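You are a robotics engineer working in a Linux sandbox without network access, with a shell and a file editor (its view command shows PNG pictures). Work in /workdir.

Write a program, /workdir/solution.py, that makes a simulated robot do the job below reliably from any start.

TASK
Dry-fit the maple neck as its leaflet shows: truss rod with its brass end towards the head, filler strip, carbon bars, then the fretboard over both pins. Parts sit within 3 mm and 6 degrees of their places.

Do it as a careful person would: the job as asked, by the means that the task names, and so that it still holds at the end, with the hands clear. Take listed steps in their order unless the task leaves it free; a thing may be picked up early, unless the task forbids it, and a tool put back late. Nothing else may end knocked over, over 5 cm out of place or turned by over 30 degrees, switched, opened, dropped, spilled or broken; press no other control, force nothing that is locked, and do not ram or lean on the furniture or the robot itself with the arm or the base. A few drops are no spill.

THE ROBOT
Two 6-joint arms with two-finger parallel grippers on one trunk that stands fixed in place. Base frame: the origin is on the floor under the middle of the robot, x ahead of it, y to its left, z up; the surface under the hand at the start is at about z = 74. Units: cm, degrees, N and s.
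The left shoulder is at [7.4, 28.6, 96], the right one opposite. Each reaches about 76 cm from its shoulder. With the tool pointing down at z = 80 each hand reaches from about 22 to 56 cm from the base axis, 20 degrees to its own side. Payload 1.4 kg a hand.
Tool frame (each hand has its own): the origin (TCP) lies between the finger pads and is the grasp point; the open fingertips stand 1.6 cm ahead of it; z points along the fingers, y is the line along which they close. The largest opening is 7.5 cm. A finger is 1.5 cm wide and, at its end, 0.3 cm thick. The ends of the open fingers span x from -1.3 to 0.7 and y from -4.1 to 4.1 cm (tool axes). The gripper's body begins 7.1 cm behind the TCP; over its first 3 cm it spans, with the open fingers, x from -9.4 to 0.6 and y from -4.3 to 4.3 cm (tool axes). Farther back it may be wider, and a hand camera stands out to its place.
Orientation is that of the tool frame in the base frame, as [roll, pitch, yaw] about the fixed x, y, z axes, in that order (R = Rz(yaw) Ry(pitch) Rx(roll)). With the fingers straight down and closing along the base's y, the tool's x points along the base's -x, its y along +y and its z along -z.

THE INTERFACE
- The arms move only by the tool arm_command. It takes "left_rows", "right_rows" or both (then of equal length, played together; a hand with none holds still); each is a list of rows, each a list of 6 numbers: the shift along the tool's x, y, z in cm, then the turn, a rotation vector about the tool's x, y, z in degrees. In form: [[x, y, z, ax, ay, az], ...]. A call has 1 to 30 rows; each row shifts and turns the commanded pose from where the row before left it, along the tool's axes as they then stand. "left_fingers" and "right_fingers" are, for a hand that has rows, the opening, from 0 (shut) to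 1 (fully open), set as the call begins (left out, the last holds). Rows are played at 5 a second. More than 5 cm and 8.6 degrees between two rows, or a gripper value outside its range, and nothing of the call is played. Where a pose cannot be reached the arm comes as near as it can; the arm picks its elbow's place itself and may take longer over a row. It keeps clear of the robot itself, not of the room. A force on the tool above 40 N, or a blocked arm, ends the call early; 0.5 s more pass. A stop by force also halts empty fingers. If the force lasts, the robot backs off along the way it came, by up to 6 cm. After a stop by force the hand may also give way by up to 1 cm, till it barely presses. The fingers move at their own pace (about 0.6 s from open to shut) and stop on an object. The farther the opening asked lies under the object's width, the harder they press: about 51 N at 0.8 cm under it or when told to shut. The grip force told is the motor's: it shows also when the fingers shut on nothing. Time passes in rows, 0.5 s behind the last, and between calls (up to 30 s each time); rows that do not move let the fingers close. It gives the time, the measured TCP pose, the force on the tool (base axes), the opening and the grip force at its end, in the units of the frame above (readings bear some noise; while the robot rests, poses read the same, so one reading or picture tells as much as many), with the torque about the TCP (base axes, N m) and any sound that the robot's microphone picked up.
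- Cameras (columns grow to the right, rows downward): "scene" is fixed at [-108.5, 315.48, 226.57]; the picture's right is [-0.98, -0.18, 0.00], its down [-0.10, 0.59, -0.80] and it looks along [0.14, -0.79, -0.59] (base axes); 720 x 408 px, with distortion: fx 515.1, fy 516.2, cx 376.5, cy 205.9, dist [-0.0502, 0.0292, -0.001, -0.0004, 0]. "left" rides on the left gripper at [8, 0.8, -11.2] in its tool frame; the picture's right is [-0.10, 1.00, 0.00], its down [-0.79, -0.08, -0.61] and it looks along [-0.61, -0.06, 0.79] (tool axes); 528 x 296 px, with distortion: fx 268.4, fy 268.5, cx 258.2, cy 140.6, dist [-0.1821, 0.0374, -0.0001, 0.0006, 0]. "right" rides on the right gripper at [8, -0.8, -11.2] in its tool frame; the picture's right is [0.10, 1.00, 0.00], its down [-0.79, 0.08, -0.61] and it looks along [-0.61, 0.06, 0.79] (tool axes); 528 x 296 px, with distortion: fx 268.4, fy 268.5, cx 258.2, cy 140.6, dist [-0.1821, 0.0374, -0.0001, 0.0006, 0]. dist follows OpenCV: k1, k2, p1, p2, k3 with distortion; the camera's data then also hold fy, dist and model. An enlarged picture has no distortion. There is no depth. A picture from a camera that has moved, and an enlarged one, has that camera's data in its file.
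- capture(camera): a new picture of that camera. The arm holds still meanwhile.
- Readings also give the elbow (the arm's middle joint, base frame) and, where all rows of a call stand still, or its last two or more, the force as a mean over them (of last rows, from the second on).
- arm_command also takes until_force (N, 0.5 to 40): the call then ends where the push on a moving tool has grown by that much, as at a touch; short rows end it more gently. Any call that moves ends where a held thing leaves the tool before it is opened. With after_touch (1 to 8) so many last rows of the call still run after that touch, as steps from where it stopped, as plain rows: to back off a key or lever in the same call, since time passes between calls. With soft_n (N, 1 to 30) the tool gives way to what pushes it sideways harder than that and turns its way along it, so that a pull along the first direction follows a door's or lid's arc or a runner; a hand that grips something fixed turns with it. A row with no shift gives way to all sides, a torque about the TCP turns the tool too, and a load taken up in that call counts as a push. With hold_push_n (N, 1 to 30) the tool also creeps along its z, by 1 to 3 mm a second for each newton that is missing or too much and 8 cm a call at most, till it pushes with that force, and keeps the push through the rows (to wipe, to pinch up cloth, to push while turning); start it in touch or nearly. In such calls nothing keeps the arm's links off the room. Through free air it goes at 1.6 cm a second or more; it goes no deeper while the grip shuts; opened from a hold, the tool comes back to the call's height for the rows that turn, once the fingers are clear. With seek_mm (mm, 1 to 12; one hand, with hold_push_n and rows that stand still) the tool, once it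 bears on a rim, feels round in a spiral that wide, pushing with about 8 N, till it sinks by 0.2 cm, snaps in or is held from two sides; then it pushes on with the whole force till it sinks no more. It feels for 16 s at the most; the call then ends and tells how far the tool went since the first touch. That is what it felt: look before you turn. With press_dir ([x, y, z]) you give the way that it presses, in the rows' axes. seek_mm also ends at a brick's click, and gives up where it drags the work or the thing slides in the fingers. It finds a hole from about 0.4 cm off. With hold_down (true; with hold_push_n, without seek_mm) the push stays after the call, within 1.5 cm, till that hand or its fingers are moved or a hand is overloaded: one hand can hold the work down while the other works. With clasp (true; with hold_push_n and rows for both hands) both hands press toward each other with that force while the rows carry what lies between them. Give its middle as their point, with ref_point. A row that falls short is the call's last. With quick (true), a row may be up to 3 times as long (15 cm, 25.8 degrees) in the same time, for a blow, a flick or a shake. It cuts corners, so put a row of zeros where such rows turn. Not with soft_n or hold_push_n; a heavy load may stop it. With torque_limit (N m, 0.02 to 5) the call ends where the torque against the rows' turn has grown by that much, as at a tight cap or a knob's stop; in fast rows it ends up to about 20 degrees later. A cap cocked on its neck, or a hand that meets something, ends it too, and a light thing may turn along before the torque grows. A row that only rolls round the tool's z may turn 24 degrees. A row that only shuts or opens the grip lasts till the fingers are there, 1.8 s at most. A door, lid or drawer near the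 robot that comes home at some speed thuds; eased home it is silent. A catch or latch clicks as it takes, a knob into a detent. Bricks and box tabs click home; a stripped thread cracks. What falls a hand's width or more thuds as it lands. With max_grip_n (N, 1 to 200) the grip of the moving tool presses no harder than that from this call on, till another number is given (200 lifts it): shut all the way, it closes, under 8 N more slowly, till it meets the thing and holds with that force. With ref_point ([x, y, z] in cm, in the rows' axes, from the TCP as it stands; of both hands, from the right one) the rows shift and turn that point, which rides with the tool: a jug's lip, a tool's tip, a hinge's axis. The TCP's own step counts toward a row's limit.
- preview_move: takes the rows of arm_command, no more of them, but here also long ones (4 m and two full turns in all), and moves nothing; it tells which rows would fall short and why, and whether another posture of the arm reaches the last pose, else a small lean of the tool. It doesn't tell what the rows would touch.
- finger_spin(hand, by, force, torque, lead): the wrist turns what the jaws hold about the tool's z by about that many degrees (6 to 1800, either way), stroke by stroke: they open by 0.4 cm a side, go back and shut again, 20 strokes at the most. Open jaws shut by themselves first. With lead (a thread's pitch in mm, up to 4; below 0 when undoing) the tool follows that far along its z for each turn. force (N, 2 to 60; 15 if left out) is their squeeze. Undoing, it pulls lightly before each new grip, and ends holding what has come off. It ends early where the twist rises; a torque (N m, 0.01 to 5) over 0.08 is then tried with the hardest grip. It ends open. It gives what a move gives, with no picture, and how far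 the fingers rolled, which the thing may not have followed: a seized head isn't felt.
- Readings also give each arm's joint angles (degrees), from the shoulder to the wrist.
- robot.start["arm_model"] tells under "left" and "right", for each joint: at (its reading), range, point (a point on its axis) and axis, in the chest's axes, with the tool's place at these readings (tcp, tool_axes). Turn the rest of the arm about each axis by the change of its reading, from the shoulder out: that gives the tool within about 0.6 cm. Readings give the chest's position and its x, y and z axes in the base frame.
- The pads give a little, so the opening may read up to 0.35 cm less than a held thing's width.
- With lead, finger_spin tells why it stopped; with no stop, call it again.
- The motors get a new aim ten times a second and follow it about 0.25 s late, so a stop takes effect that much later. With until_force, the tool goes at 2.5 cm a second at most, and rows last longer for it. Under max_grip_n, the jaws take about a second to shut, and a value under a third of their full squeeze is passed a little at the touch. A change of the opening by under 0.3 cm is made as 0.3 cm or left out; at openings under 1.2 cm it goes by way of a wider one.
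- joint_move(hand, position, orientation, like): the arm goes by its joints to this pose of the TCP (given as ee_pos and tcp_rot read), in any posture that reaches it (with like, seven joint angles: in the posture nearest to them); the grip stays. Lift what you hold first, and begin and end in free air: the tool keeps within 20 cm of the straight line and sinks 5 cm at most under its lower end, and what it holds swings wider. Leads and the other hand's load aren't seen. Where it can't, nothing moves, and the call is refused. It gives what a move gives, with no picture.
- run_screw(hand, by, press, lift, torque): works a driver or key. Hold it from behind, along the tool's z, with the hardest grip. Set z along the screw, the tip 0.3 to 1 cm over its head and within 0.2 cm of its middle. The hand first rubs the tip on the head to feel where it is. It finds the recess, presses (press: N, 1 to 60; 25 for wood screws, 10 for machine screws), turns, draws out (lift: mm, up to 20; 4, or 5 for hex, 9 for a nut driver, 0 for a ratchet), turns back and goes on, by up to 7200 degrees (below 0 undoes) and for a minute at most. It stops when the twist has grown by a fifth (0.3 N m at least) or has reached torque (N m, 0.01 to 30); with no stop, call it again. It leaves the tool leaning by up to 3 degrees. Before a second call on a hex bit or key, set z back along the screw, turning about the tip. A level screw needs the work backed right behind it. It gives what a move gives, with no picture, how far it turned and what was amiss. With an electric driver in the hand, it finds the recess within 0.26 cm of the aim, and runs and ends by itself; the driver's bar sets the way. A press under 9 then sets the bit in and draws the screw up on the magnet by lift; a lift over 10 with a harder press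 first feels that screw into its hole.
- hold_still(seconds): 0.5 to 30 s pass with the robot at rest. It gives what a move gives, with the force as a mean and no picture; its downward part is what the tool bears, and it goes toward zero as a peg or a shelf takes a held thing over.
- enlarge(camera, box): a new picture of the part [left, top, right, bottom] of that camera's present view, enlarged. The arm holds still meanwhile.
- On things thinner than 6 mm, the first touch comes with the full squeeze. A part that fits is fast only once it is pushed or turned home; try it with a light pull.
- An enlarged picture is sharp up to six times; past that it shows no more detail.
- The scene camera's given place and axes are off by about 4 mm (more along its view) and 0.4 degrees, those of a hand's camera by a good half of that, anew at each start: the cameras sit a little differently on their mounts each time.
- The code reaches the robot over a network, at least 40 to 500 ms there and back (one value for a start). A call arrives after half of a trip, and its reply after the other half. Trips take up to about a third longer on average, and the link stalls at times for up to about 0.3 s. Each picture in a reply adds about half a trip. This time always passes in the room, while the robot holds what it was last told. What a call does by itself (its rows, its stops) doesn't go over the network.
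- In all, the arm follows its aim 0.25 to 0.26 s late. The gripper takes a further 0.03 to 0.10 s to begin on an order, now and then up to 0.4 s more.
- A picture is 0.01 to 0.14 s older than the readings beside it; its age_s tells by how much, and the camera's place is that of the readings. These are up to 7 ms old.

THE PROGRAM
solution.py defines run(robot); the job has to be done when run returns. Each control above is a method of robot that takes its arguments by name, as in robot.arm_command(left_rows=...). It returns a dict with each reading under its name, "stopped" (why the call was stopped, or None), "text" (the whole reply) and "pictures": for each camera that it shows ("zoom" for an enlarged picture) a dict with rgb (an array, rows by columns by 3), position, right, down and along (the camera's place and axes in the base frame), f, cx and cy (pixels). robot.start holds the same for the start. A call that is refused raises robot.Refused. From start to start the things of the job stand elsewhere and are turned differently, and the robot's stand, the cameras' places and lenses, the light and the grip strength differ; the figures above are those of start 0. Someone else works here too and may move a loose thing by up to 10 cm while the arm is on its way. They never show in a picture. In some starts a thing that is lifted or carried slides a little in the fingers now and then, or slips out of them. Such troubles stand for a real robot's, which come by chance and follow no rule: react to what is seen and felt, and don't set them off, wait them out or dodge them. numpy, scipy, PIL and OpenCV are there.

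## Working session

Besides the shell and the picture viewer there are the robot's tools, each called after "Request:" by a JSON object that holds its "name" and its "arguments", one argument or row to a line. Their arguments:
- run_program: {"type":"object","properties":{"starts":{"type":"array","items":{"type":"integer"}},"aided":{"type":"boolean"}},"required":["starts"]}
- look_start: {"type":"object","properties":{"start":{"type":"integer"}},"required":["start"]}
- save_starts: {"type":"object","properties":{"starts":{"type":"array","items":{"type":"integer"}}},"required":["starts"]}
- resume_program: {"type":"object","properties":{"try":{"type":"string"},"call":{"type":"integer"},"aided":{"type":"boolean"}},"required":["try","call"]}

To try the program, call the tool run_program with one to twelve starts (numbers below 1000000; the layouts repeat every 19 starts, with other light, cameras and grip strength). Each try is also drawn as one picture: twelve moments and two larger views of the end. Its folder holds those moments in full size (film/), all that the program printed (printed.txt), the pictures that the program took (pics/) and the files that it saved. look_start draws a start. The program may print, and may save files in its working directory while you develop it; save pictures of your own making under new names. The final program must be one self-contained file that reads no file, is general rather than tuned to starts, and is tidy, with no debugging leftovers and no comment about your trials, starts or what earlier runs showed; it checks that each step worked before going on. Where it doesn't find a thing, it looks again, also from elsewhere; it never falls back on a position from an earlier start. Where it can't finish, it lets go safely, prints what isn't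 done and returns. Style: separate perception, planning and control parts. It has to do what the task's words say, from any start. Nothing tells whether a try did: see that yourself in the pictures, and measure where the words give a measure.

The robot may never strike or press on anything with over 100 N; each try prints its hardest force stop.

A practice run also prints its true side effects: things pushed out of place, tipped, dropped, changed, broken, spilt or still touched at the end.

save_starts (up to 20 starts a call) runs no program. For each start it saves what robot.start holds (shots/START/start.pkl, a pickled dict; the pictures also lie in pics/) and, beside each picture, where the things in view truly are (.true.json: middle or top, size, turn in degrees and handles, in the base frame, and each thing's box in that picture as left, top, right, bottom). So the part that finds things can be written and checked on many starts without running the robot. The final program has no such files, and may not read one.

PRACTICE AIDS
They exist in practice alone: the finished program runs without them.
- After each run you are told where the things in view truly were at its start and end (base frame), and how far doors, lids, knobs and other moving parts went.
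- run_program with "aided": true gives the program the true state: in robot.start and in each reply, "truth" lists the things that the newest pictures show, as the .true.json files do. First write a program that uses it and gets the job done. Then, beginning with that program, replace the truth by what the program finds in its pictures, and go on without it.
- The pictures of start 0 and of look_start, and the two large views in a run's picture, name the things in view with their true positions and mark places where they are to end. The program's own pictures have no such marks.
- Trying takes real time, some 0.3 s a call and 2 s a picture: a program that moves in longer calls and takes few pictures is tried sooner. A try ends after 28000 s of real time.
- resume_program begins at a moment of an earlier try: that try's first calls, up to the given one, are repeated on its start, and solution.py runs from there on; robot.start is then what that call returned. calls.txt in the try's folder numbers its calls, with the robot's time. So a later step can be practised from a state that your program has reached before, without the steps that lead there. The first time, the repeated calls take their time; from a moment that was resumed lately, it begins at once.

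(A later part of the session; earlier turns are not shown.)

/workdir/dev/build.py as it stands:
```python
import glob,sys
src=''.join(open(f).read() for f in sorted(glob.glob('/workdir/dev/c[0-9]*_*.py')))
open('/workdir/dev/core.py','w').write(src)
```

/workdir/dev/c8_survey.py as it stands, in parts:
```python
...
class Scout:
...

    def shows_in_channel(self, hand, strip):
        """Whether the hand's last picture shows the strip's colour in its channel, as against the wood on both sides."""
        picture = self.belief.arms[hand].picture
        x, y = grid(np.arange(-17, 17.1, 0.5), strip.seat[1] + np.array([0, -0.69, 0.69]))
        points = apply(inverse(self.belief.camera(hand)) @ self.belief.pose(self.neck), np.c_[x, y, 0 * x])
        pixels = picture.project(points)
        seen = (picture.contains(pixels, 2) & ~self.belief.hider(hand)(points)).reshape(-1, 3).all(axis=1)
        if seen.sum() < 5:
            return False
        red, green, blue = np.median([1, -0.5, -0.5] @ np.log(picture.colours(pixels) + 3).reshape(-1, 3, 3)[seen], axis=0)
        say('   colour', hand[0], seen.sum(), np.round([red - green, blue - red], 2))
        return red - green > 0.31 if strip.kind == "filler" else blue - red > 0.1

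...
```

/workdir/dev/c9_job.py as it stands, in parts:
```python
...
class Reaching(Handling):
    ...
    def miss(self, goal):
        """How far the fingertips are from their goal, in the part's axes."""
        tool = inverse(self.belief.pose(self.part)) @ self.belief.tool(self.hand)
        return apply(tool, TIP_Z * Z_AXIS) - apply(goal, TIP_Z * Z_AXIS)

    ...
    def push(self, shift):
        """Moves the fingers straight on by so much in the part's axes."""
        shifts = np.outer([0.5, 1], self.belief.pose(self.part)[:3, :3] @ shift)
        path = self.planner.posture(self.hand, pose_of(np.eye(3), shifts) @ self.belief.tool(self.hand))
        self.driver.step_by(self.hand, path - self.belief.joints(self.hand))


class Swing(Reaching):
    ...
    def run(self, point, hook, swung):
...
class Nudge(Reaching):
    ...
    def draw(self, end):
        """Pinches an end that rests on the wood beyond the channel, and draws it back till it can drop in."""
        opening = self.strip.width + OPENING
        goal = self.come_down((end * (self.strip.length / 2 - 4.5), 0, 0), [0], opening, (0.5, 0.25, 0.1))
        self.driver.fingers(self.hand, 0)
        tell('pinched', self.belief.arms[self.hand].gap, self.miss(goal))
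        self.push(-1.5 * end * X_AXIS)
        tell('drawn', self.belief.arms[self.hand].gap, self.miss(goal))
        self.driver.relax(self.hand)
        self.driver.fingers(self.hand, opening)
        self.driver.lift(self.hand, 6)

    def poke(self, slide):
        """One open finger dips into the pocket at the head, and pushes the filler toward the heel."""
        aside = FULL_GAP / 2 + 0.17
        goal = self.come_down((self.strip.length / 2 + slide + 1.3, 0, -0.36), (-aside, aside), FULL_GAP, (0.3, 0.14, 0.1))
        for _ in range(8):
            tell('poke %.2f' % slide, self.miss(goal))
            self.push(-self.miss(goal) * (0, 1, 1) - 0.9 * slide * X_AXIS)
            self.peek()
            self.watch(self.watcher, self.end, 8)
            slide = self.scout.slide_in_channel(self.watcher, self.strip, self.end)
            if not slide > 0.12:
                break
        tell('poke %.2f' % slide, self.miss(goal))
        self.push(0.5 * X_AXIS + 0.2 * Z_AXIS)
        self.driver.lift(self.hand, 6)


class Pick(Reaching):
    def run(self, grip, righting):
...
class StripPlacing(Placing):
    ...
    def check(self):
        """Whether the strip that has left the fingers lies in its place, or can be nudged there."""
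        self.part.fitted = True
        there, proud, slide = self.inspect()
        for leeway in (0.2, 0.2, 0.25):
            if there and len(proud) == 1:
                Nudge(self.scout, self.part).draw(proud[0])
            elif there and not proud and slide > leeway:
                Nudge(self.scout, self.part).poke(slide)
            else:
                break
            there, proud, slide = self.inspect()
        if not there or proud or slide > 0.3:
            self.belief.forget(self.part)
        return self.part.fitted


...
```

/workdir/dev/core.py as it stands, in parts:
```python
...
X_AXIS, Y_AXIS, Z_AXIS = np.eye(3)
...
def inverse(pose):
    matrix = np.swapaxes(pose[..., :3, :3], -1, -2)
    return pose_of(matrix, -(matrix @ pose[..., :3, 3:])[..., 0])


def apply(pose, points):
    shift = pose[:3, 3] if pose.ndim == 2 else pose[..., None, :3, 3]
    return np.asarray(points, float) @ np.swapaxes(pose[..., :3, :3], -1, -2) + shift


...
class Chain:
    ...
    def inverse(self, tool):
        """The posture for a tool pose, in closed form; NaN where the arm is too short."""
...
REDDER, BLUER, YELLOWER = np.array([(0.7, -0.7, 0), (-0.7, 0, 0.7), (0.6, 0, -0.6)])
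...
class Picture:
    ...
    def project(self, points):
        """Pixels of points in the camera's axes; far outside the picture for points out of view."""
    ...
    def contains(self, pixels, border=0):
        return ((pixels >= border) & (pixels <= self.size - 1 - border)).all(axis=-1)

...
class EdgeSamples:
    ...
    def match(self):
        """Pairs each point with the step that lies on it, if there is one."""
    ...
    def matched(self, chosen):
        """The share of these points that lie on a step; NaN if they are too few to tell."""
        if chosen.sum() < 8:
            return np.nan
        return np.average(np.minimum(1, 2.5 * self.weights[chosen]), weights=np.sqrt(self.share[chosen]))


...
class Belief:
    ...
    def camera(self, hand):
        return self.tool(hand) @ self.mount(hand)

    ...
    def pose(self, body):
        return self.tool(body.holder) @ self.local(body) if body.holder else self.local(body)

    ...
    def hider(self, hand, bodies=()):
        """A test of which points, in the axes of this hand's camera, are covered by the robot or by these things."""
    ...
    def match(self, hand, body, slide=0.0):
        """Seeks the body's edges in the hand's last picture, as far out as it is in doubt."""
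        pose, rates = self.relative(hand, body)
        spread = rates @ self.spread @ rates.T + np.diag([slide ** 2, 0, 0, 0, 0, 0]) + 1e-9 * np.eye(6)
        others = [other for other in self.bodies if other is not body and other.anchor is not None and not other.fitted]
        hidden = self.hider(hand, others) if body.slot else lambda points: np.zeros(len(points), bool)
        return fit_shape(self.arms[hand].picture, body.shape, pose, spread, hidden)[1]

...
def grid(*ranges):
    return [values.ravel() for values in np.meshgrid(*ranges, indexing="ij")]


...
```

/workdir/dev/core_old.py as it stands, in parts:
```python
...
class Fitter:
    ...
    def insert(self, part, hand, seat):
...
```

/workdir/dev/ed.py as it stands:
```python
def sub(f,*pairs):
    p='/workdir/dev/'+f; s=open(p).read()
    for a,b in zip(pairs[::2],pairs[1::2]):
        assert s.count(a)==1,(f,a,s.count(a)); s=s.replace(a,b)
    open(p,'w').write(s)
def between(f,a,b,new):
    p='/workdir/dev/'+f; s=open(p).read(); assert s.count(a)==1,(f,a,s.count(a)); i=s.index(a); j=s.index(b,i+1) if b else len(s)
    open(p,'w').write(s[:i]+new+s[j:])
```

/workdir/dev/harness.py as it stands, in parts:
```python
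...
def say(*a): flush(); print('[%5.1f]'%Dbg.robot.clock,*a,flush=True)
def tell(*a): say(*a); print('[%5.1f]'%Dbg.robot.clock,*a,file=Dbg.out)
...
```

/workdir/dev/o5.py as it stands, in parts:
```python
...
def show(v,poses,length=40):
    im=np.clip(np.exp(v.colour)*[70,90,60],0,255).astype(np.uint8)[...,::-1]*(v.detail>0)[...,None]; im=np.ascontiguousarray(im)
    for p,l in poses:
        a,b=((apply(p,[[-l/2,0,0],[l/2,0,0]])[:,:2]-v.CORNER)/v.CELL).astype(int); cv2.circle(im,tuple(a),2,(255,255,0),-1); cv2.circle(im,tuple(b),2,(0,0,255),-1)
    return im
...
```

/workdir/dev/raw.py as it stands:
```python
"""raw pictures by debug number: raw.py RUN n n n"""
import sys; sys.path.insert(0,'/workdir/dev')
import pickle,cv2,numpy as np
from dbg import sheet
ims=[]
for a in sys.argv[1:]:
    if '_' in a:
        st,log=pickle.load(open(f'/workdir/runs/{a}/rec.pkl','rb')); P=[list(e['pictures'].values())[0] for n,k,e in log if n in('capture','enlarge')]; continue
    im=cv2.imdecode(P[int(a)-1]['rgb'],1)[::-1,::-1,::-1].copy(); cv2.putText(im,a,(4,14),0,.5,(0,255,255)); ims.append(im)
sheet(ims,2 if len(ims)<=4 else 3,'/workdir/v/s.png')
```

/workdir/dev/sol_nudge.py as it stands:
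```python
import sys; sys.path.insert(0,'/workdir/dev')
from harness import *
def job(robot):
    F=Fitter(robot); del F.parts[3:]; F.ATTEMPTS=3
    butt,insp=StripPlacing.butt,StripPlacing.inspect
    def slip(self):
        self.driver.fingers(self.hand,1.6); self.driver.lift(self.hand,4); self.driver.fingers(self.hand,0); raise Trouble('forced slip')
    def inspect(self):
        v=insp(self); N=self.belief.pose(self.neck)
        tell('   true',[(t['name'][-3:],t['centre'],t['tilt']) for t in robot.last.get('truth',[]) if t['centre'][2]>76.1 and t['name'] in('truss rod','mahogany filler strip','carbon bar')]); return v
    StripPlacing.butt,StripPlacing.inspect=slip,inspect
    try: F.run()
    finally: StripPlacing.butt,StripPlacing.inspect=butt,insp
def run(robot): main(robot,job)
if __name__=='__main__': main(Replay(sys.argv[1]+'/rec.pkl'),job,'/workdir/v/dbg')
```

Request:
{"name": "run_program", "arguments": {
  "starts": [0,1,7,9],
  "aided": true
}}

```text
start 0: the program ran to its end; ended at 301 s after 241 calls; force stops 0; side effects: none; picture: runs/031_start0/film.png
truly, at the start (base frame, cm): truss rod middle [30.7, -10.5, 75.7], turned -96.0 degrees; mahogany filler strip middle [24.7, -9.8, 75.5], turned -96.0 degrees; carbon bar middle [27.7, -10.3, 75.7], turned -96.0 degrees; carbon bar middle [33.6, -11.7, 75.7], turned -96.0 degrees; slotted fretboard middle [56.1, 0.8, 75.5], turned -87.0 degrees; strip rest middle [29.2, -10.0, 74.7], turned -96.0 degrees; tuner bushing middle [26.5, 35.5, 75.6], turned -5.0 degrees; fretboard rest middle [56.1, 0.8, 74.6], turned -87.0 degrees; tuner bushing middle [26.5, 38.7, 75.6], turned -22.0 degrees; tuner bushing middle [26.5, 41.9, 75.6], turned -39.0 degrees; bushing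 block middle [26.5, 43.5, 74.8], turned -90.0 degrees; slotted bone nut middle [31.8, 43.5, 74.5], turned -86.0 degrees
truly, at the end (base frame, cm): mahogany filler strip middle [44.0, 0.0, 77.1], turned -90.0 degrees; carbon bar middle [27.6, -10.2, 75.7], turned -96.0 degrees; carbon bar middle [45.4, -0.1, 76.9], turned -90.0 degrees; slotted fretboard middle [56.1, 0.8, 75.5], turned -87.0 degrees; bushing block middle [26.5, 43.5, 74.8], turned -90.0 degrees; strip rest middle [29.1, -10.0, 74.7], turned -96.0 degrees; gold tuner middle [28.6, 64.4, 76.0], turned -95.0 degrees; fretboard rest middle [56.1, 0.8, 74.6], turned -87.0 degrees
[ 56.0] TROUBLE forced slip
[ 69.5] rod r there True proud [1] []
[ 69.5]    true [('rod', [44.0, -2.0, 76.8], 1)]
[ 87.6] pinched 0.51 [-0.04  0.01 -0.02]
[ 89.6] drawn 0.51 [-1.01  0.   -0.03]
[101.1] rod r there True proud [] []
[101.1]    true [('rod', [43.9, -1.1, 76.3], 0)]
[162.0] TROUBLE forced slip
[175.1] filler r there True proud [] [0.32 0.32]
[175.1]    true [('rod', [43.9, -1.1, 76.3], 0), ('rip', [44.0, -0.2, 77.1], 0)]
[186.9] poke 0.32 [ 0.07 -0.04  0.08]
[188.8] poke 0.32 [-0.06  0.1   0.02]
[190.9] poke 0.32 [-0.44 -0.02  0.02]
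[193.0] poke 0.32 [-0.5  -0.21 -0.02]
[195.0] poke 0.10 [-0.76  0.18 -0.01]
[205.9] filler r there True proud [] [0.08 0.06]
[205.9]    true [('rod', [43.9, -1.1, 76.3], 0), ('rip', [44.0, 0.0, 77.1], 0)]
[254.8] TROUBLE forced slip
[268.4] bar l there True proud [-1] []
[268.4]    true [('rod', [43.9, -1.1, 76.3], 0), ('rip', [44.0, 0.0, 77.1], 0), ('bar', [45.3, 0.5, 77.4], 2)]
[281.8] pinched 0.39 [-0.12 -0.01 -0.03]
[283.8] drawn 0.39 [ 0.68 -0.07  0.08]
[295.5] bar l there True proud [] []
[295.5]    true [('rod', [43.9, -1.1, 76.3], 0), ('rip', [44.0, 0.0, 77.1], 0), ('bar', [45.4, -0.1, 76.9], 0)]
real 383 sim 301.4 at 06:36:31

start 1: the program ran to its end; ended at 374 s after 216 calls; force stops 0; side effects: none; picture: runs/031_start1/film.png
truly, at the start (base frame, cm): truss rod middle [31.2, -19.8, 75.7], turned -137.0 degrees; mahogany filler strip middle [27.1, -15.4, 75.5], turned -137.0 degrees; carbon bar middle [29.1, -17.7, 75.7], turned -137.0 degrees; carbon bar middle [32.6, -22.6, 75.7], turned -137.0 degrees; slotted fretboard middle [44.4, -41.7, 75.5], turned -135.0 degrees; fretboard rest middle [44.4, -41.7, 74.6], turned -135.0 degrees; strip rest middle [30.4, -18.5, 74.7], turned -137.0 degrees; neck leaflet middle [57.5, -50.6, 87.3], turned -134.0 degrees; tuner bushing middle [50.9, 6.4, 75.6], turned -50.0 degrees; tuner bushing middle [53.2, 8.6, 75.6], turned -67.0 degrees; tuner bushing middle [55.4, 10.9, 75.6], turned -84.0 degrees; bushing block middle [56.6, 12.0, 74.8], turned -135.0 degrees; tuner bushing middle [57.7, 13.2, 75.6], turned -101.0 degrees; slotted bone nut middle [60.3, 8.3, 74.5], turned -131.0 degrees; tuner bushing middle [60.0, 15.4, 75.6], turned -118.0 degrees
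truly, at the end (base frame, cm): truss rod middle [37.4, -31.9, 76.3], turned -135.0 degrees; mahogany filler strip middle [38.3, -31.0, 77.1], turned -135.0 degrees; carbon bar middle [29.0, -17.6, 75.7], turned -136.0 degrees; carbon bar middle [39.2, -32.0, 76.9], turned -135.0 degrees; slotted fretboard middle [44.4, -41.7, 75.5], turned -135.0 degrees; strip rest middle [30.3, -18.4, 74.7], turned -136.0 degrees; fretboard rest middle [44.4, -41.7, 74.6], turned -135.0 degrees; tuner bushing middle [50.9, 6.4, 75.6], turned -50.0 degrees; tuner bushing middle [53.2, 8.6, 75.6], turned -67.0 degrees; neck leaflet middle [57.5, -50.6, 87.3], turned -134.0 degrees; tuner bushing middle [55.4, 10.9, 75.6], turned -84.0 degrees; tuner bushing middle [57.7, 13.2, 75.6], turned -101.0 degrees; bushing block middle [56.6, 12.0, 74.8], turned -135.0 degrees; tuner bushing middle [60.0, 15.4, 75.6], turned -118.0 degrees; tuner bushing middle [62.2, 17.7, 75.6], turned -135.0 degrees; slotted bone nut middle [60.3, 8.3, 74.5], turned -131.0 degrees
[ 96.5] TROUBLE forced slip
[115.7] rod r there True proud [] []
[115.7]    true [('rod', [36.9, -32.4, 76.8], 1)]
[189.9] TROUBLE forced slip
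[208.6] filler r there True proud [1] [0.68 0.56]
[208.6]    true [('rod', [36.9, -32.4, 76.8], 1), ('rip', [37.7, -31.5, 77.6], 1)]
[224.7] pinched 0.52 [-0.03  0.04 -0.05]
[226.9] drawn 0.52 [-0.89  0.02  0.02]
[240.4] filler r there True proud [] [-0.08 -0.08]
[240.4]    true [('rod', [37.4, -31.9, 76.3], 0), ('rip', [38.3, -31.0, 77.1], 0)]
[313.6] TROUBLE forced slip
[331.7] bar r there True proud [1] []
[331.7]    true [('rod', [37.4, -31.9, 76.3], 0), ('rip', [38.3, -31.0, 77.1], 0), ('bar', [38.7, -32.5, 77.4], 2)]
[348.8] pinched 0.38 [0.01 0.13 0.  ]
[351.1] drawn 0.38 [-0.73  0.02  0.02]
[364.1] bar r there True proud [] []
[364.1]    true [('rod', [37.4, -31.9, 76.3], 0), ('rip', [38.3, -31.0, 77.1], 0), ('bar', [39.2, -32.0, 76.9], 0)]
real 429 sim 373.5 at 06:37:16

start 7: the program ran to its end; ended at 359 s after 263 calls; force stops 0; side effects: none; picture: runs/031_start7/film.png
truly, at the start (base frame, cm): truss rod middle [40.5, 3.9, 75.7], turned -51.0 degrees; mahogany filler strip middle [35.9, 0.1, 75.5], turned -51.0 degrees; carbon bar middle [38.3, 2.0, 75.7], turned -51.0 degrees; carbon bar middle [43.4, 5.2, 75.7], turned -51.0 degrees; slotted fretboard middle [56.4, 21.9, 75.5], turned -45.0 degrees; strip rest middle [39.2, 3.2, 74.7], turned -51.0 degrees; fretboard rest middle [56.4, 21.9, 74.6], turned -45.0 degrees; neck leaflet middle [63.7, 39.3, 87.3], turned -44.0 degrees; bushing block middle [2.1, 35.4, 74.8], turned -45.0 degrees
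truly, at the end (base frame, cm): truss rod middle [46.0, 16.2, 76.3], turned -45.0 degrees; mahogany filler strip middle [45.3, 16.9, 77.1], turned -45.0 degrees; carbon bar middle [46.3, 17.9, 76.9], turned -45.0 degrees; carbon bar middle [43.4, 5.2, 75.7], turned -51.0 degrees; slotted fretboard middle [56.4, 21.9, 75.5], turned -45.0 degrees; bushing block middle [2.1, 35.4, 74.8], turned -45.0 degrees; strip rest middle [39.2, 3.3, 74.7], turned -51.0 degrees; fretboard rest middle [56.4, 21.9, 74.6], turned -45.0 degrees; neck leaflet middle [63.7, 39.3, 87.3], turned -44.0 degrees
[ 65.6] TROUBLE forced slip
[ 81.0] rod l there True proud [1] []
[ 81.0]    true [('rod', [46.3, 15.9, 76.8], 1)]
[106.8] pinched 0.5 [ 0.19 -0.05  0.13]
[108.8] drawn 0.5 [-0.4   0.02  0.06]
[120.3] rod l there True proud [] []
[120.3]    true [('rod', [46.0, 16.2, 76.3], 0)]
[174.8] TROUBLE forced slip
[189.6] filler l there True proud [] [0.6 0.6]
[189.6]    true [('rod', [46.0, 16.2, 76.3], 0), ('rip', [45.6, 16.6, 77.1], 0)]
[216.0] poke 0.60 [-0.01 -0.05  0.05]
[217.8] poke nan [-0.36  0.05 -0.28]
[229.6] filler l there True proud [] [0.52 0.5 ]
[229.6]    true [('rod', [46.0, 16.2, 76.3], 0), ('rip', [45.5, 16.7, 77.1], 0)]
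[242.6] poke 0.51 [ 0.04 -0.05  0.06]
[244.4] poke nan [-0.3   0.26 -0.34]
[256.3] filler l there True proud [] [0.2 0.2]
[256.3]    true [('rod', [46.0, 16.2, 76.3], 0), ('rip', [45.3, 16.9, 77.1], 0)]
[308.6] TROUBLE forced slip
[324.2] bar l there True proud [-1] []
[324.2]    true [('rod', [46.0, 16.2, 76.3], 0), ('rip', [45.3, 16.9, 77.1], 0), ('bar', [45.8, 18.3, 77.4], 2)]
[337.5] pinched 0.4 [ 0.05  0.02 -0.02]
[339.6] drawn 0.4 [ 0.72 -0.07  0.06]
[351.4] bar l there True proud [] []
[351.4]    true [('rod', [46.0, 16.2, 76.3], 0), ('rip', [45.3, 16.9, 77.1], 0), ('bar', [46.3, 17.9, 76.9], 0)]
real 433 sim 358.8 at 06:37:19

start 9: the program ran to its end; ended at 360 s after 277 calls; force stops 0; side effects: none; picture: runs/031_start9/film.png
truly, at the start (base frame, cm): truss rod middle [40.9, 3.7, 75.7], turned -87.0 degrees; mahogany filler strip middle [34.9, 3.4, 75.5], turned -87.0 degrees; carbon bar middle [37.9, 3.5, 75.7], turned -87.0 degrees; carbon bar middle [44.0, 3.0, 75.7], turned -87.0 degrees; slotted fretboard middle [64.7, 0.7, 75.5], turned -91.0 degrees; strip rest middle [39.4, 3.9, 74.7], turned -87.0 degrees; tuner bushing middle [36.5, 35.5, 75.6], turned -5.0 degrees; tuner bushing middle [36.5, 38.7, 75.6], turned -22.0 degrees; tuner bushing middle [36.5, 41.9, 75.6], turned -39.0 degrees; bushing block middle [36.5, 43.5, 74.8], turned -90.0 degrees; tuner bushing middle [36.5, 45.1, 75.6], turned -56.0 degrees; slotted bone nut middle [41.8, 43.5, 74.5], turned -86.0 degrees; tuner bushing middle [36.5, 48.3, 75.6], turned -73.0 degrees; tuner bushing middle [36.5, 51.5, 75.6], turned -90.0 degrees; fretboard rest middle [64.7, 0.7, 74.6], turned -91.0 degrees
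truly, at the end (base frame, cm): mahogany filler strip middle [54.0, 0.2, 77.1], turned -90.0 degrees; carbon bar middle [37.7, 3.5, 75.7], turned -88.0 degrees; carbon bar middle [55.4, -0.1, 76.9], turned -90.0 degrees; slotted fretboard middle [64.7, 0.7, 75.5], turned -91.0 degrees; bushing block middle [36.5, 43.5, 74.8], turned -90.0 degrees; strip rest middle [39.2, 4.0, 74.7], turned -88.0 degrees
[ 64.8] retry rod
[ 83.1] TROUBLE forced slip
[ 98.3] rod l there True proud [1] []
[ 98.3]    true [('rod', [54.0, -1.8, 76.8], 1)]
[113.1] pinched 0.52 [-0.04  0.    0.04]
[115.1] drawn 0.52 [-0.84  0.    0.07]
[128.2] rod l there True proud [] []
[128.2]    true [('rod', [54.0, -1.1, 76.3], 0)]
[187.8] retry filler
[211.7] TROUBLE forced slip
[227.0] filler l there True proud [] [0.36 0.36]
[227.0]    true [('rod', [54.0, -1.1, 76.3], 0), ('rip', [54.0, -0.3, 77.1], 0)]
[241.4] poke 0.36 [ 0.03 -0.01 -0.05]
[243.3] poke 0.32 [-0.55  0.12 -0.04]
[245.6] poke 0.20 [-0.72 -0.03 -0.  ]
[247.8] poke -0.12 [-1.07 -0.03  0.09]
[258.7] filler l there True proud [] [-0.16 -0.12]
[258.7]    true [('rod', [54.0, -1.1, 76.3], 0), ('rip', [54.0, 0.2, 77.1], 0)]
[306.8] TROUBLE forced slip
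[322.3] bar l there True proud [-1] []
[322.3]    true [('rod', [54.0, -1.1, 76.3], 0), ('rip', [54.0, 0.2, 77.1], 0), ('bar', [55.4, 0.6, 77.4], 2)]
[337.0] pinched 0.38 [0.06 0.09 0.05]
[339.1] drawn 0.38 [0.85 0.07 0.09]
[353.2] bar l there True proud [] []
[353.2]    true [('rod', [54.0, -1.1, 76.3], 0), ('rip', [54.0, 0.2, 77.1], 0), ('bar', [55.4, -0.1, 76.9], 0)]
real 457 sim 360.3 at 06:37:43
```

```bash
cd /workdir; grep -m1 -B14 "proud" runs/031_start1/log.txt | cut -c1-170; grep -m1 -B8 -A1 "poke nan" runs/031_start7/log.txt | cut -c1-170; python3 dev/raw.py 031_start1 $(grep -m1 -B14 "proud" runs/031_start1/log.txt | grep "   pic" | awk '{print $2}' | tail -4 | tr '\n' ' '); cp v/s.png v/a.png; python3 dev/raw.py 031_start7 $(grep -m1 -B6 "poke nan" runs/031_start7/log.txt | grep "   pic" | awk '{print $2}' | tail -2 | tr '\n' ' '); python3 -c "
import cv2,numpy as np
cv2.imwrite('v/s.png',np.vstack([cv2.imread('v/a.png'),cv2.imread('v/s.png')]))"
```

```text
   go l 102s #61 [28.1 28.1 97.5] dq [-39.8 -50.5  48.8  36.4   9.3  17.2] eq [ 0.  -0.  -0.4  0.1  0.2  0.2] e [0.14 0.04 0.16] F [3.8, -0.1, 1.4] gap 7.51
   go r 105s #62 [ 28.7 -27.8  97.2] dq [  3.4 -25.   -2.6  26.2  -1.5  48. ] eq [-0.3 -0.2 -0.3  0.4  0.1 -0.3] e [-0.02 -0.18  0.22] F [3.6, 0.2, -0.5] gap 7.51
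   pic 37 r z1.0 neck 328/0.99
[104.6]    colour r 65 [-0.37  1.09]
   go l 110s #64 [ 47.9 -12.9  86.3] dq [ 40.1  60.5 -57.7 -37.4  -9.4 -17.3] eq [-0.  -0.4  0.2  0.1  0.1 -0.1] e [-0.    0.06  0.24] F [-3.5, 3.0, -0.4] gap 7.51
   pic 38 l z1.0 neck 329/1.00 |neck [0.15 0.01 0.11] [ 0.1  -0.25 -0.09]
   pic 39 l z3.4 neck 431/1.00
[110.5]    colour l 12 [-0.08  0.19]
[110.5] rims [np.float64(1.0), np.float64(1.0)]
   go r 116s #67 [ 20.9 -45.3  87.3] dq [-51.1 -13.4  34.6 -36.4  -4.8 -20.4] eq [ 0.2  0.6 -0.6  0.4  0.2  0.3] e [ 0.1  -0.06  0.08] F [-0.8, -0.6, 2.4] gap 7.51
   pic 40 r z1.0 neck 383/0.96 |neck [0.18 0.11 0.08] [ 0.43 -0.78  0.21]
   pic 41 r z2.6 neck 351/0.97
[115.7]    colour r 10 [-0.8   1.69]
[115.7] rims [np.float64(1.0), np.float64(0.8409720007857986)]
[115.7] rod r there True proud [] []
   go l 216s #156 [57.7 -0.6 78. ] dq [-0.1  0.8  0.8 -2.2  0.3  0. ] eq [ 0.  -0.2  0.2  0.  -0.1  0.1] e [-0.07 -0.05  0.11] F [0.0, 1.3, 1.9] gap 7.49
   pic 89 l z2.1 neck 353/0.85 neck 347/0.85
[216.0] grasp miss [-0.01 -0.05  0.05]
[216.0] poke 0.60 [-0.01 -0.05  0.05]
   go l 218s #158 [57.7 -0.  77.7] dq [-0.3 -1.2  2.7 -1.5 -0.1 -0.3] eq [ 0.1  0.5 -0.5 -0.2 -0.3 -0.3] e [ 0.11 -0.25 -0.12] F [6.2, -3.6, -0.2] gap 7.49
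   pic 90 l z2.1 neck 339/0.84 neck 339/0.84
   pic 91 r z4.8 neck 61/0.97 neck 56/0.97
[217.8] slide filler 1 at -1.44 fall -0.0 of 1.3 second -0.0 0.0
[217.8] poke nan [-0.36  0.05 -0.28]
   go l 220s #161 [57.8 -0.5 77.6] dq [ 0.   1.4 -2.9  1.6  0.2  0. ] eq [-0.1 -0.1  0.3 -0.2 -0.   0. ] e [-0.02  0.08 -0.08] F [-5.5, 2.9, 1.3] gap 7.49
```

View /workdir/v/s.png

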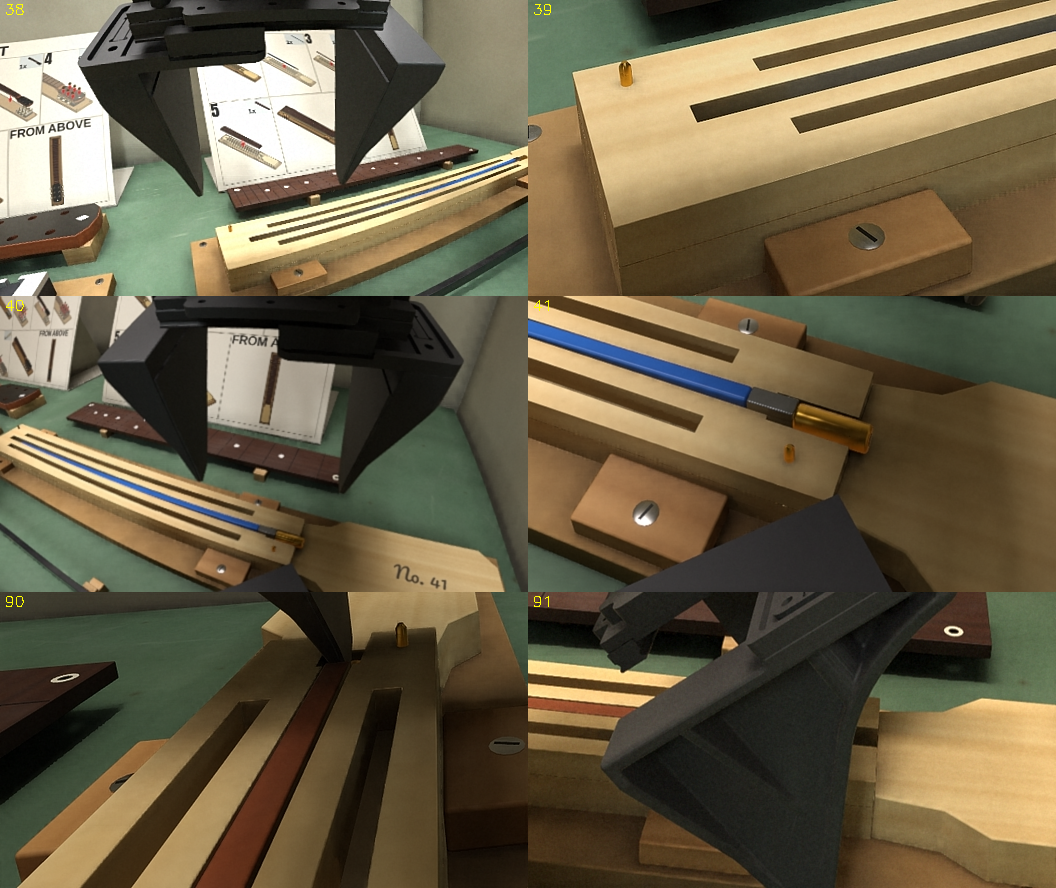

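```bash
cd /workdir/dev; cat > /tmp/e7.py <<'EOF'
from ed import *
between('c8_survey.py','    def shows_in_channel',None,'''    # ---- strips in their channels, by the hand's last picture

    def neck_colours(self, hand, xs, ys, z):
        """The colours at a grid of points in the neck's axes, and for each x whether its points are in sight."""
        x, y = grid(xs, ys)
        points = apply(inverse(self.belief.camera(hand)) @ self.belief.pose(self.neck), np.c_[x, y, 0 * x + z])
        picture = self.belief.arms[hand].picture
        pixels = picture.project(points)
        seen = picture.contains(pixels, 2) & ~self.belief.hider(hand)(points)
        return picture.colours(pixels).reshape(len(xs), -1, 3), seen.reshape(len(xs), -1).all(axis=1)

    def channel_tint(self, hand, strip, aside=0.0):
        """The log colour in the strip's channel, this far beside its middle, as against the wood on both sides."""
        colours, seen = self.neck_colours(hand, np.arange(-17, 17.1, 0.5), strip.seat[1] + np.array([aside, -0.69, 0.69]), 0)
        return np.median([1, -0.5, -0.5] @ np.log(colours[seen] + 3), axis=0) if seen.sum() >= 5 else np.zeros(3)

    def shows_in_channel(self, hand, strip):
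        red, green, blue = self.channel_tint(hand, strip)
        say('   colour', hand[0], np.round([red - green, blue - red], 2))
        return red - green > 0.31 if strip.kind == "filler" else blue - red > 0.1

    def lies_flush(self, hand, strip):
        """A strip that stands out hides one rim of its channel. The rod lies so deep that the far wall shows over it."""
        _, y, z = (inverse(self.belief.pose(self.neck)) @ self.belief.camera(hand))[:3, 3]
        red, _, blue = self.channel_tint(hand, strip, -0.2 * np.sign(y))
        say('far wall', strip.kind, round(blue - red, 2), round(y / z, 2))
        if strip.kind == "rod" and abs(y) > 0.45 * z and blue - red > 0.8:
            return False
        samples = self.belief.match(hand, self.neck)
        if samples is None:
            return True
        aside = samples.shape.points[samples.index, 1] - strip.seat[1]
        rims = [samples.matched(samples.long & (np.abs(side * aside - 0.33) < 0.1)) for side in (-1, 1)]
        say('rims', rims)
        return not any(rim < 0.6 for rim in rims)

    def slide_in_channel(self, hand, filler, end):
        """How far the filler has slid toward the head, by where its red stops at this end; NaN if that does not show."""
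        slides = np.arange(-1.5, 2, 0.02)
        colours, seen = self.neck_colours(hand, filler.seat[0] + end * filler.length / 2 + slides, (-0.15, 0, 0.15), filler.seat[2])
        red = colours.mean(axis=1) @ REDDER
        falls = end * (red[:-6] - red[6:]) * seen[:-6] * seen[6:]
        say('slide', end, 'at %.2f fall %.1f of %.1f second %.1f' % (slides[3 + falls.argmax()], falls.max(), red.max(), falls[np.abs(np.arange(len(falls)) - falls.argmax()) > 10].max()), seen.mean())
        return slides[3 + falls.argmax()] if seen[np.abs(slides) < 0.7].all() and falls.max() > 3 else np.nan
''')
sub('c9_job.py','''        for _ in range(8):
            tell('poke %.2f' % slide, self.miss(goal))
            self.push(-self.miss(goal) * (0, 1, 1) - 0.9 * slide * X_AXIS)
''','''        for gap in (0.4 + self.miss(goal)[0], *[0] * 6):
            say('poke %.2f' % slide, self.miss(goal))
            self.push(-self.miss(goal) * (0, 1, 1) - (gap + 0.8 * slide) * X_AXIS)
''',"        tell('poke %.2f' % slide, self.miss(goal))\n        self.push(0.5","        say('poke %.2f' % slide, self.miss(goal))\n        self.push(0.5",
"tell('pinched'","say('pinched'","tell('drawn'","say('drawn'",
"for leeway in (0.2, 0.2, 0.25):","for leeway in (0.18, 0.18, 0.22):")
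EOF
PYTHONPATH=.:$PYTHONPATH python3 /tmp/e7.py; python3 build.py; cd ..; grep -h "slide filler" runs/031_*/log.txt | cut -c9- | head -40; python3 - <<'EOF'
import sys; sys.path.insert(0,'/workdir/dev')
import subprocess
for s in (1,0):
    o=subprocess.run(['python3','dev/sol_nudge.py',f'runs/031_start{s}'],capture_output=True,text=True,timeout=280).stdout
    print(s,[l[8:] for l in o.split('\n') if 'far wall rod' in l or 'EXC' in l])
EOF
```

```text
slide filler -1 at 0.32 fall 20.4 of 31.4 second 0.4 1.0
slide filler 1 at 0.32 fall 18.4 of 29.7 second 0.8 1.0
slide filler -1 at 0.32 fall 18.1 of 33.7 second 1.1 1.0
slide filler -1 at 0.32 fall 17.9 of 32.9 second 1.3 1.0
slide filler -1 at 0.32 fall 18.3 of 33.0 second 0.8 1.0
slide filler -1 at 0.10 fall 16.9 of 31.8 second 0.9 1.0
slide filler -1 at 0.08 fall 18.4 of 26.7 second 0.4 1.0
slide filler 1 at 0.06 fall 18.9 of 35.5 second 2.1 1.0
slide filler -1 at 0.68 fall 34.2 of 52.9 second 1.3 1.0
slide filler 1 at 0.56 fall 6.6 of 22.7 second 1.0 1.0
slide filler -1 at -0.08 fall 36.6 of 58.2 second 1.9 1.0
slide filler 1 at -0.08 fall 18.7 of 35.1 second 1.0 1.0
slide filler 1 at 0.60 fall 40.4 of 54.9 second 1.0 1.0
slide filler -1 at 0.60 fall 18.3 of 26.6 second 0.4 1.0
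slide filler 1 at -1.44 fall -0.0 of 1.3 second -0.0 0.0
slide filler 1 at 0.52 fall 15.6 of 31.6 second 7.9 0.9314285714285714
slide filler -1 at 0.50 fall 19.4 of 27.9 second 0.3 1.0
slide filler 1 at -1.44 fall 0.0 of 0.8 second -0.0 0.0
slide filler 1 at 0.20 fall 14.1 of 30.5 second 9.3 1.0
slide filler -1 at 0.20 fall 19.7 of 27.8 second 0.4 1.0
slide filler 1 at 0.36 fall 18.9 of 29.6 second 1.0 1.0
slide filler -1 at 0.36 fall 22.1 of 36.9 second 0.7 1.0
slide filler -1 at 0.32 fall 19.6 of 38.2 second 1.6 1.0
slide filler -1 at 0.20 fall 21.3 of 43.3 second 1.7 1.0
slide filler -1 at -0.12 fall 12.9 of 39.4 second 1.4 1.0
slide filler 1 at -0.16 fall 21.6 of 37.7 second 1.2 1.0
slide filler -1 at -0.12 fall 18.1 of 37.1 second 0.7 1.0
1 ['far wall rod 0.18 -1.45', 'far wall rod 1.72 -0.69', "EXC SystemExit('replay diverged at 71: capture vs joint_move') [('arrive', 1692), ('travel', 1320), ('fo', 59), ('follow', 1304), ('rebase', 1275), ('f', 29)]", "EXC SystemExit('replay diverged at 71: capture vs joint_move') [('arrive', 1692), ('travel', 1320), ('fo', 59), ('follow', 1304), ('rebase', 1275), ('f', 29)]"]
0 ['far wall rod 0.18 -1.0', 'far wall rod 1.83 -1.02', 'far wall rod 0.14 -1.01', 'far wall rod 0.07 -0.91']
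```

```bash
cd /workdir; cp dev/sol_stub.py solution.py; mkdir -p /tmp/c032; cp dev/core.py /tmp/c032/
```

```text
(no output)
```

Request:
{"name": "run_program", "arguments": {
  "starts": [43,44,45,46,47,48,49,55],
  "aided": true
}}

```text
start 43: the program ran to its end; ended at 441 s after 392 calls; force stops 0; side effects: none; picture: runs/032_start43/film.png
truly, at the start (base frame, cm): truss rod middle [40.7, -17.2, 75.7], turned -83.0 degrees; mahogany filler strip middle [34.7, -17.9, 75.5], turned -83.0 degrees; carbon bar middle [37.7, -17.6, 75.7], turned -83.0 degrees; carbon bar middle [43.8, -17.6, 75.7], turned -83.0 degrees; slotted fretboard middle [65.0, -15.0, 75.5], turned -91.0 degrees; strip rest middle [39.2, -17.0, 74.7], turned -83.0 degrees; tuner bushing middle [36.5, 25.5, 75.6], turned -5.0 degrees; tuner bushing middle [36.5, 28.7, 75.6], turned -22.0 degrees; tuner bushing middle [36.5, 31.9, 75.6], turned -39.0 degrees; bushing block middle [36.5, 33.5, 74.8], turned -90.0 degrees; tuner bushing middle [36.5, 35.1, 75.6], turned -56.0 degrees; slotted bone nut middle [41.8, 33.5, 74.5], turned -86.0 degrees
truly, at the end (base frame, cm): slotted fretboard middle [54.0, -10.1, 77.7], turned -90.0 degrees; tuner bushing middle [36.5, 25.5, 75.6], turned -5.0 degrees; bushing block middle [36.5, 33.5, 74.8], turned -90.0 degrees; slotted bone nut middle [41.8, 33.5, 74.5], turned -86.0 degrees; strip rest middle [39.1, -17.0, 74.7], turned -83.0 degrees
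[ 70.9] rod r there True proud [] []
[132.6] filler r there True proud [] [0. 0.]
[200.6] bar r there True proud [] []
[269.6] bar r there True proud [] []
[353.6] left True [ 2.19 -0.56  0.08  2.19 -0.54  0.38  2.19 -0.53  0.68]
[434.1] left True [ 0.05 -0.04  0.12  0.05 -0.02  0.08  0.05  0.01  0.04]
real 656 sim 440.7 at 06:52:22

start 44: the program ran to its end; ended at 379 s after 338 calls; force stops 0; side effects: none; picture: runs/032_start44/film.png
truly, at the start (base frame, cm): truss rod middle [41.4, 0.8, 75.7], turned -40.0 degrees; mahogany filler strip middle [37.6, -3.8, 75.5], turned -40.0 degrees; carbon bar middle [39.6, -1.5, 75.7], turned -40.0 degrees; carbon bar middle [44.0, 2.6, 75.7], turned -40.0 degrees; slotted fretboard middle [53.3, 23.5, 75.5], turned -45.0 degrees; strip rest middle [40.2, -0.1, 74.7], turned -40.0 degrees; fretboard rest middle [53.3, 23.5, 74.6], turned -45.0 degrees; bushing block middle [2.1, 35.4, 74.8], turned -45.0 degrees; neck leaflet middle [61.7, 38.8, 87.3], turned -46.0 degrees
truly, at the end (base frame, cm): slotted fretboard middle [45.3, 17.0, 77.7], turned -45.0 degrees; bushing block middle [2.1, 35.4, 74.8], turned -45.0 degrees; fretboard rest middle [53.4, 23.6, 74.6], turned -45.0 degrees; strip rest middle [40.1, -0.2, 74.7], turned -40.0 degrees; neck leaflet middle [61.7, 38.8, 87.3], turned -46.0 degrees
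[ 69.6] rod l there True proud [] []
[132.1] filler l there True proud [] [0.02 0.04]
[200.2] bar l there True proud [] []
[262.8] bar l there True proud [] []
[297.0] TROUBLE the left arm did not finish a move: stopped in row 5 (left hand): the held thing left the tool; the commanded pose is now the measured one
[372.8] left True [0.05 0.05 0.05 0.05 0.04 0.06 0.05 0.03 0.08]
real 551 sim 379.2 at 06:51:06

start 45: the program ran to its end; ended at 395 s after 373 calls; force stops 0; side effects: none; picture: runs/032_start45/film.png
truly, at the start (base frame, cm): truss rod middle [40.5, 3.9, 75.7], turned -51.0 degrees; mahogany filler strip middle [35.9, 0.1, 75.5], turned -51.0 degrees; carbon bar middle [38.3, 2.0, 75.7], turned -51.0 degrees; carbon bar middle [43.4, 5.2, 75.7], turned -51.0 degrees; slotted fretboard middle [56.4, 21.9, 75.5], turned -45.0 degrees; strip rest middle [39.2, 3.2, 74.7], turned -51.0 degrees; fretboard rest middle [56.4, 21.9, 74.6], turned -45.0 degrees; bushing block middle [2.1, 35.4, 74.8], turned -45.0 degrees
truly, at the end (base frame, cm): slotted fretboard middle [45.3, 17.0, 77.7], turned -45.0 degrees; bushing block middle [2.1, 35.4, 74.8], turned -45.0 degrees; strip rest middle [39.1, 3.2, 74.7], turned -51.0 degrees; fretboard rest middle [56.4, 21.9, 74.6], turned -45.0 degrees; neck leaflet middle [63.7, 39.3, 87.3], turned -44.0 degrees; gold tuner middle [-7.0, 47.4, 76.0], turned -45.0 degrees
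[ 74.4] rod l there True proud [] []
[141.3] filler l there True proud [] [0.04 0.02]
[208.8] bar l there True proud [] []
[278.1] retry bar
[309.3] bar l there True proud [] []
[388.2] left True [0.   0.06 0.05 0.   0.05 0.06 0.   0.04 0.07]
real 593 sim 395.0 at 06:51:47

start 46: the program ran to its end; ended at 504 s after 435 calls; force stops 0; side effects: none; picture: runs/032_start46/film.png
truly, at the start (base frame, cm): truss rod middle [41.7, -13.0, 75.7], turned -93.0 degrees; mahogany filler strip middle [35.7, -12.6, 75.5], turned -93.0 degrees; carbon bar middle [38.7, -12.9, 75.7], turned -93.0 degrees; carbon bar middle [44.7, -14.0, 75.7], turned -93.0 degrees; slotted fretboard middle [65.1, -10.8, 75.5], turned -88.0 degrees; strip rest middle [40.2, -12.5, 74.7], turned -93.0 degrees; tuner bushing middle [36.5, 35.5, 75.6], turned -5.0 degrees; tuner bushing middle [36.5, 38.7, 75.6], turned -22.0 degrees; tuner bushing middle [36.5, 41.9, 75.6], turned -39.0 degrees; bushing block middle [36.5, 43.5, 74.8], turned -90.0 degrees
truly, at the end (base frame, cm): slotted fretboard middle [54.0, -0.1, 77.7], turned -90.0 degrees; bushing block middle [36.5, 43.5, 74.8], turned -90.0 degrees; strip rest middle [39.1, -12.5, 74.7], turned -93.0 degrees; gold tuner middle [38.6, 58.5, 76.0], turned -90.0 degrees; gold tuner middle [38.6, 64.4, 76.0], turned -95.0 degrees
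[ 87.0] rod r there True proud [] []
[164.3] filler r there True proud [] [0.12 0.1 ]
[211.2] retry bar
[254.4] bar r there True proud [] []
[297.9] retry bar
[338.6] bar r there True proud [] []
[429.4] left True [ 2.38 -0.73  0.11  2.37 -0.75  0.39  2.37 -0.76  0.67]
[498.2] left True [0.06 0.   0.05 0.06 0.   0.06 0.06 0.   0.07]
real 757 sim 504.4 at 06:54:03

start 47: the program ran to its end; ended at 450 s after 425 calls; force stops 0; side effects: none; picture: runs/032_start47/film.png
truly, at the start (base frame, cm): truss rod middle [40.9, 3.7, 75.7], turned -87.0 degrees; mahogany filler strip middle [34.9, 3.4, 75.5], turned -87.0 degrees; carbon bar middle [37.9, 3.5, 75.7], turned -87.0 degrees; carbon bar middle [44.0, 3.0, 75.7], turned -87.0 degrees; slotted fretboard middle [64.7, 0.7, 75.5], turned -91.0 degrees; tuner bushing middle [36.5, 35.5, 75.6], turned -5.0 degrees; strip rest middle [39.4, 3.9, 74.7], turned -87.0 degrees; tuner bushing middle [36.5, 38.7, 75.6], turned -22.0 degrees; tuner bushing middle [36.5, 41.9, 75.6], turned -39.0 degrees; bushing block middle [36.5, 43.5, 74.8], turned -90.0 degrees; tuner bushing middle [36.5, 45.1, 75.6], turned -56.0 degrees; slotted bone nut middle [41.8, 43.5, 74.5], turned -86.0 degrees; tuner bushing middle [36.5, 48.3, 75.6], turned -73.0 degrees; tuner bushing middle [36.5, 51.5, 75.6], turned -90.0 degrees; fretboard rest middle [64.7, 0.7, 74.6], turned -91.0 degrees; gold tuner middle [38.6, 58.5, 76.0], turned -90.0 degrees
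truly, at the end (base frame, cm): slotted fretboard middle [54.0, -0.1, 77.7], turned -90.0 degrees; bushing block middle [36.5, 43.5, 74.8], turned -90.0 degrees; strip rest middle [39.1, 4.0, 74.7], turned -87.0 degrees
[ 75.0] rod l there True proud [] []
[141.7] filler l there True proud [] [0.08 0.08]
[201.2] bar l there True proud [] []
[263.7] bar l there True proud [] []
[285.9] TROUBLE the left arm was held back
[379.1] left True [ 2.19 -0.16  0.69  2.19 -0.3   0.39  2.18 -0.43  0.08]
[443.8] left True [0.05 0.06 0.06 0.04 0.04 0.07 0.04 0.03 0.09]
real 682 sim 449.6 at 06:52:46

start 48: the program ran to its end; ended at 417 s after 374 calls; force stops 0; side effects: none; picture: runs/032_start48/film.png
truly, at the start (base frame, cm): truss rod middle [31.8, -23.1, 75.7], turned -95.0 degrees; mahogany filler strip middle [25.8, -22.5, 75.5], turned -95.0 degrees; carbon bar middle [28.8, -22.9, 75.7], turned -95.0 degrees; carbon bar middle [34.7, -24.1, 75.7], turned -95.0 degrees; slotted fretboard middle [56.1, -12.9, 75.5], turned -88.0 degrees; strip rest middle [30.3, -22.6, 74.7], turned -95.0 degrees; tuner bushing middle [26.5, 20.5, 75.6], turned -5.0 degrees; tuner bushing middle [26.5, 23.7, 75.6], turned -22.0 degrees; tuner bushing middle [26.5, 26.9, 75.6], turned -39.0 degrees; fretboard rest middle [56.1, -12.9, 74.6], turned -88.0 degrees; bushing block middle [26.5, 28.5, 74.8], turned -90.0 degrees; slotted bone nut middle [31.8, 28.5, 74.5], turned -86.0 degrees; tuner bushing middle [26.5, 30.1, 75.6], turned -56.0 degrees; tuner bushing middle [26.5, 33.3, 75.6], turned -73.0 degrees; neck leaflet middle [72.7, -26.3, 87.3], turned -91.0 degrees
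truly, at the end (base frame, cm): slotted fretboard middle [44.0, -15.0, 77.7], turned -90.0 degrees; bushing block middle [26.5, 28.5, 74.8], turned -90.0 degrees; strip rest middle [30.2, -22.6, 74.7], turned -95.0 degrees; neck rest middle [54.0, 47.6, 75.0], turned -90.0 degrees; fretted mahogany neck middle [54.0, 48.4, 77.3], turned -90.0 degrees; fretboard rest middle [56.1, -12.9, 74.6], turned -88.0 degrees
[ 75.1] rod r there True proud [] []
[146.6] retry filler
[183.8] filler r there True proud [] [0. 0.]
[248.7] bar r there True proud [] []
[325.6] bar r there True proud [] []
[410.9] left True [-0.06 -0.03  0.11 -0.05  0.    0.08 -0.05  0.04  0.05]
real 644 sim 416.6 at 06:52:10

start 49: the program ran to its end; ended at 489 s after 338 calls; force stops 0; side effects: none; picture: runs/032_start49/film.png
truly, at the start (base frame, cm): truss rod middle [35.1, 2.3, 75.7], turned -91.0 degrees; mahogany filler strip middle [29.1, 2.4, 75.5], turned -91.0 degrees; carbon bar middle [32.1, 2.3, 75.7], turned -91.0 degrees; carbon bar middle [38.1, 1.4, 75.7], turned -91.0 degrees; slotted fretboard middle [60.6, -7.2, 75.5], turned -88.0 degrees; strip rest middle [33.6, 2.7, 74.7], turned -91.0 degrees; tuner bushing middle [31.5, 35.5, 75.6], turned -5.0 degrees; tuner bushing middle [31.5, 38.7, 75.6], turned -22.0 degrees; tuner bushing middle [31.5, 41.9, 75.6], turned -39.0 degrees; bushing block middle [31.5, 43.5, 74.8], turned -90.0 degrees; tuner bushing middle [31.5, 45.1, 75.6], turned -56.0 degrees; slotted bone nut middle [36.8, 43.5, 74.5], turned -86.0 degrees; fretboard rest middle [60.6, -7.2, 74.6], turned -88.0 degrees; tuner bushing middle [31.5, 48.3, 75.6], turned -73.0 degrees; tuner bushing middle [31.5, 51.5, 75.6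], turned -90.0 degrees
truly, at the end (base frame, cm): truss rod middle [49.0, -1.1, 76.3], turned -90.0 degrees; slotted fretboard middle [49.0, 0.0, 77.7], turned -90.0 degrees; bushing block middle [31.5, 43.5, 74.8], turned -90.0 degrees; strip rest middle [33.2, 2.7, 74.7], turned -91.0 degrees; gold tuner middle [33.6, 58.5, 76.0], turned -90.0 degrees; gold tuner middle [33.6, 64.4, 76.0], turned -95.0 degrees; fretboard rest middle [60.6, -7.2, 74.6], turned -88.0 degrees
[107.8] rod r there True proud [] []
[200.0] filler l there True proud [] [-0.08 -0.08]
[282.8] bar l there True proud [] []
[362.3] bar l there True proud [] []
[482.4] left True [ 0.04 -0.06  0.06  0.04 -0.03  0.06  0.04  0.01  0.07]
real 657 sim 489.2 at 06:52:46

start 55: the program ran to its end; ended at 534 s after 411 calls; force stops 0; side effects: none; picture: runs/032_start55/film.png
truly, at the start (base frame, cm): truss rod middle [41.5, -9.5, 75.7], turned -88.0 degrees; mahogany filler strip middle [35.5, -9.6, 75.5], turned -88.0 degrees; carbon bar middle [38.5, -9.6, 75.7], turned -88.0 degrees; carbon bar middle [44.5, -10.2, 75.7], turned -88.0 degrees; slotted fretboard middle [64.7, -0.4, 75.5], turned -90.0 degrees; strip rest middle [40.0, -9.2, 74.7], turned -88.0 degrees; tuner bushing middle [36.5, 35.5, 75.6], turned -5.0 degrees; tuner bushing middle [36.5, 38.7, 75.6], turned -22.0 degrees; tuner bushing middle [36.5, 41.9, 75.6], turned -39.0 degrees; bushing block middle [36.5, 43.5, 74.8], turned -90.0 degrees; tuner bushing middle [36.5, 45.1, 75.6], turned -56.0 degrees; fretboard rest middle [64.7, -0.4, 74.6], turned -90.0 degrees; slotted bone nut middle [41.8, 43.5, 74.5], turned -86.0 degrees; tuner bushing middle [36.5, 48.3, 75.6], turned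 -73.0 degrees
truly, at the end (base frame, cm): slotted fretboard middle [54.0, 0.0, 77.7], turned -90.0 degrees; bushing block middle [36.5, 43.5, 74.8], turned -90.0 degrees; strip rest middle [39.0, -9.3, 74.7], turned -88.0 degrees; gold tuner middle [38.6, 58.5, 76.0], turned -90.0 degrees; gold tuner middle [38.6, 64.4, 76.0], turned -95.0 degrees
[ 85.6] rod r there True proud [] []
[176.1] filler r there True proud [] [0.02 0.02]
[225.9] retry bar
[265.5] bar r there True proud [] []
[313.8] retry bar
[354.4] bar r there True proud [] []
[456.3] left True [ 2.31 -0.63  0.12  2.31 -0.58  0.39  2.31 -0.53  0.66]
[526.9] left True [-0.03  0.05  0.06 -0.03  0.04  0.07 -0.03  0.03  0.08]
real 732 sim 533.5 at 06:54:08
```

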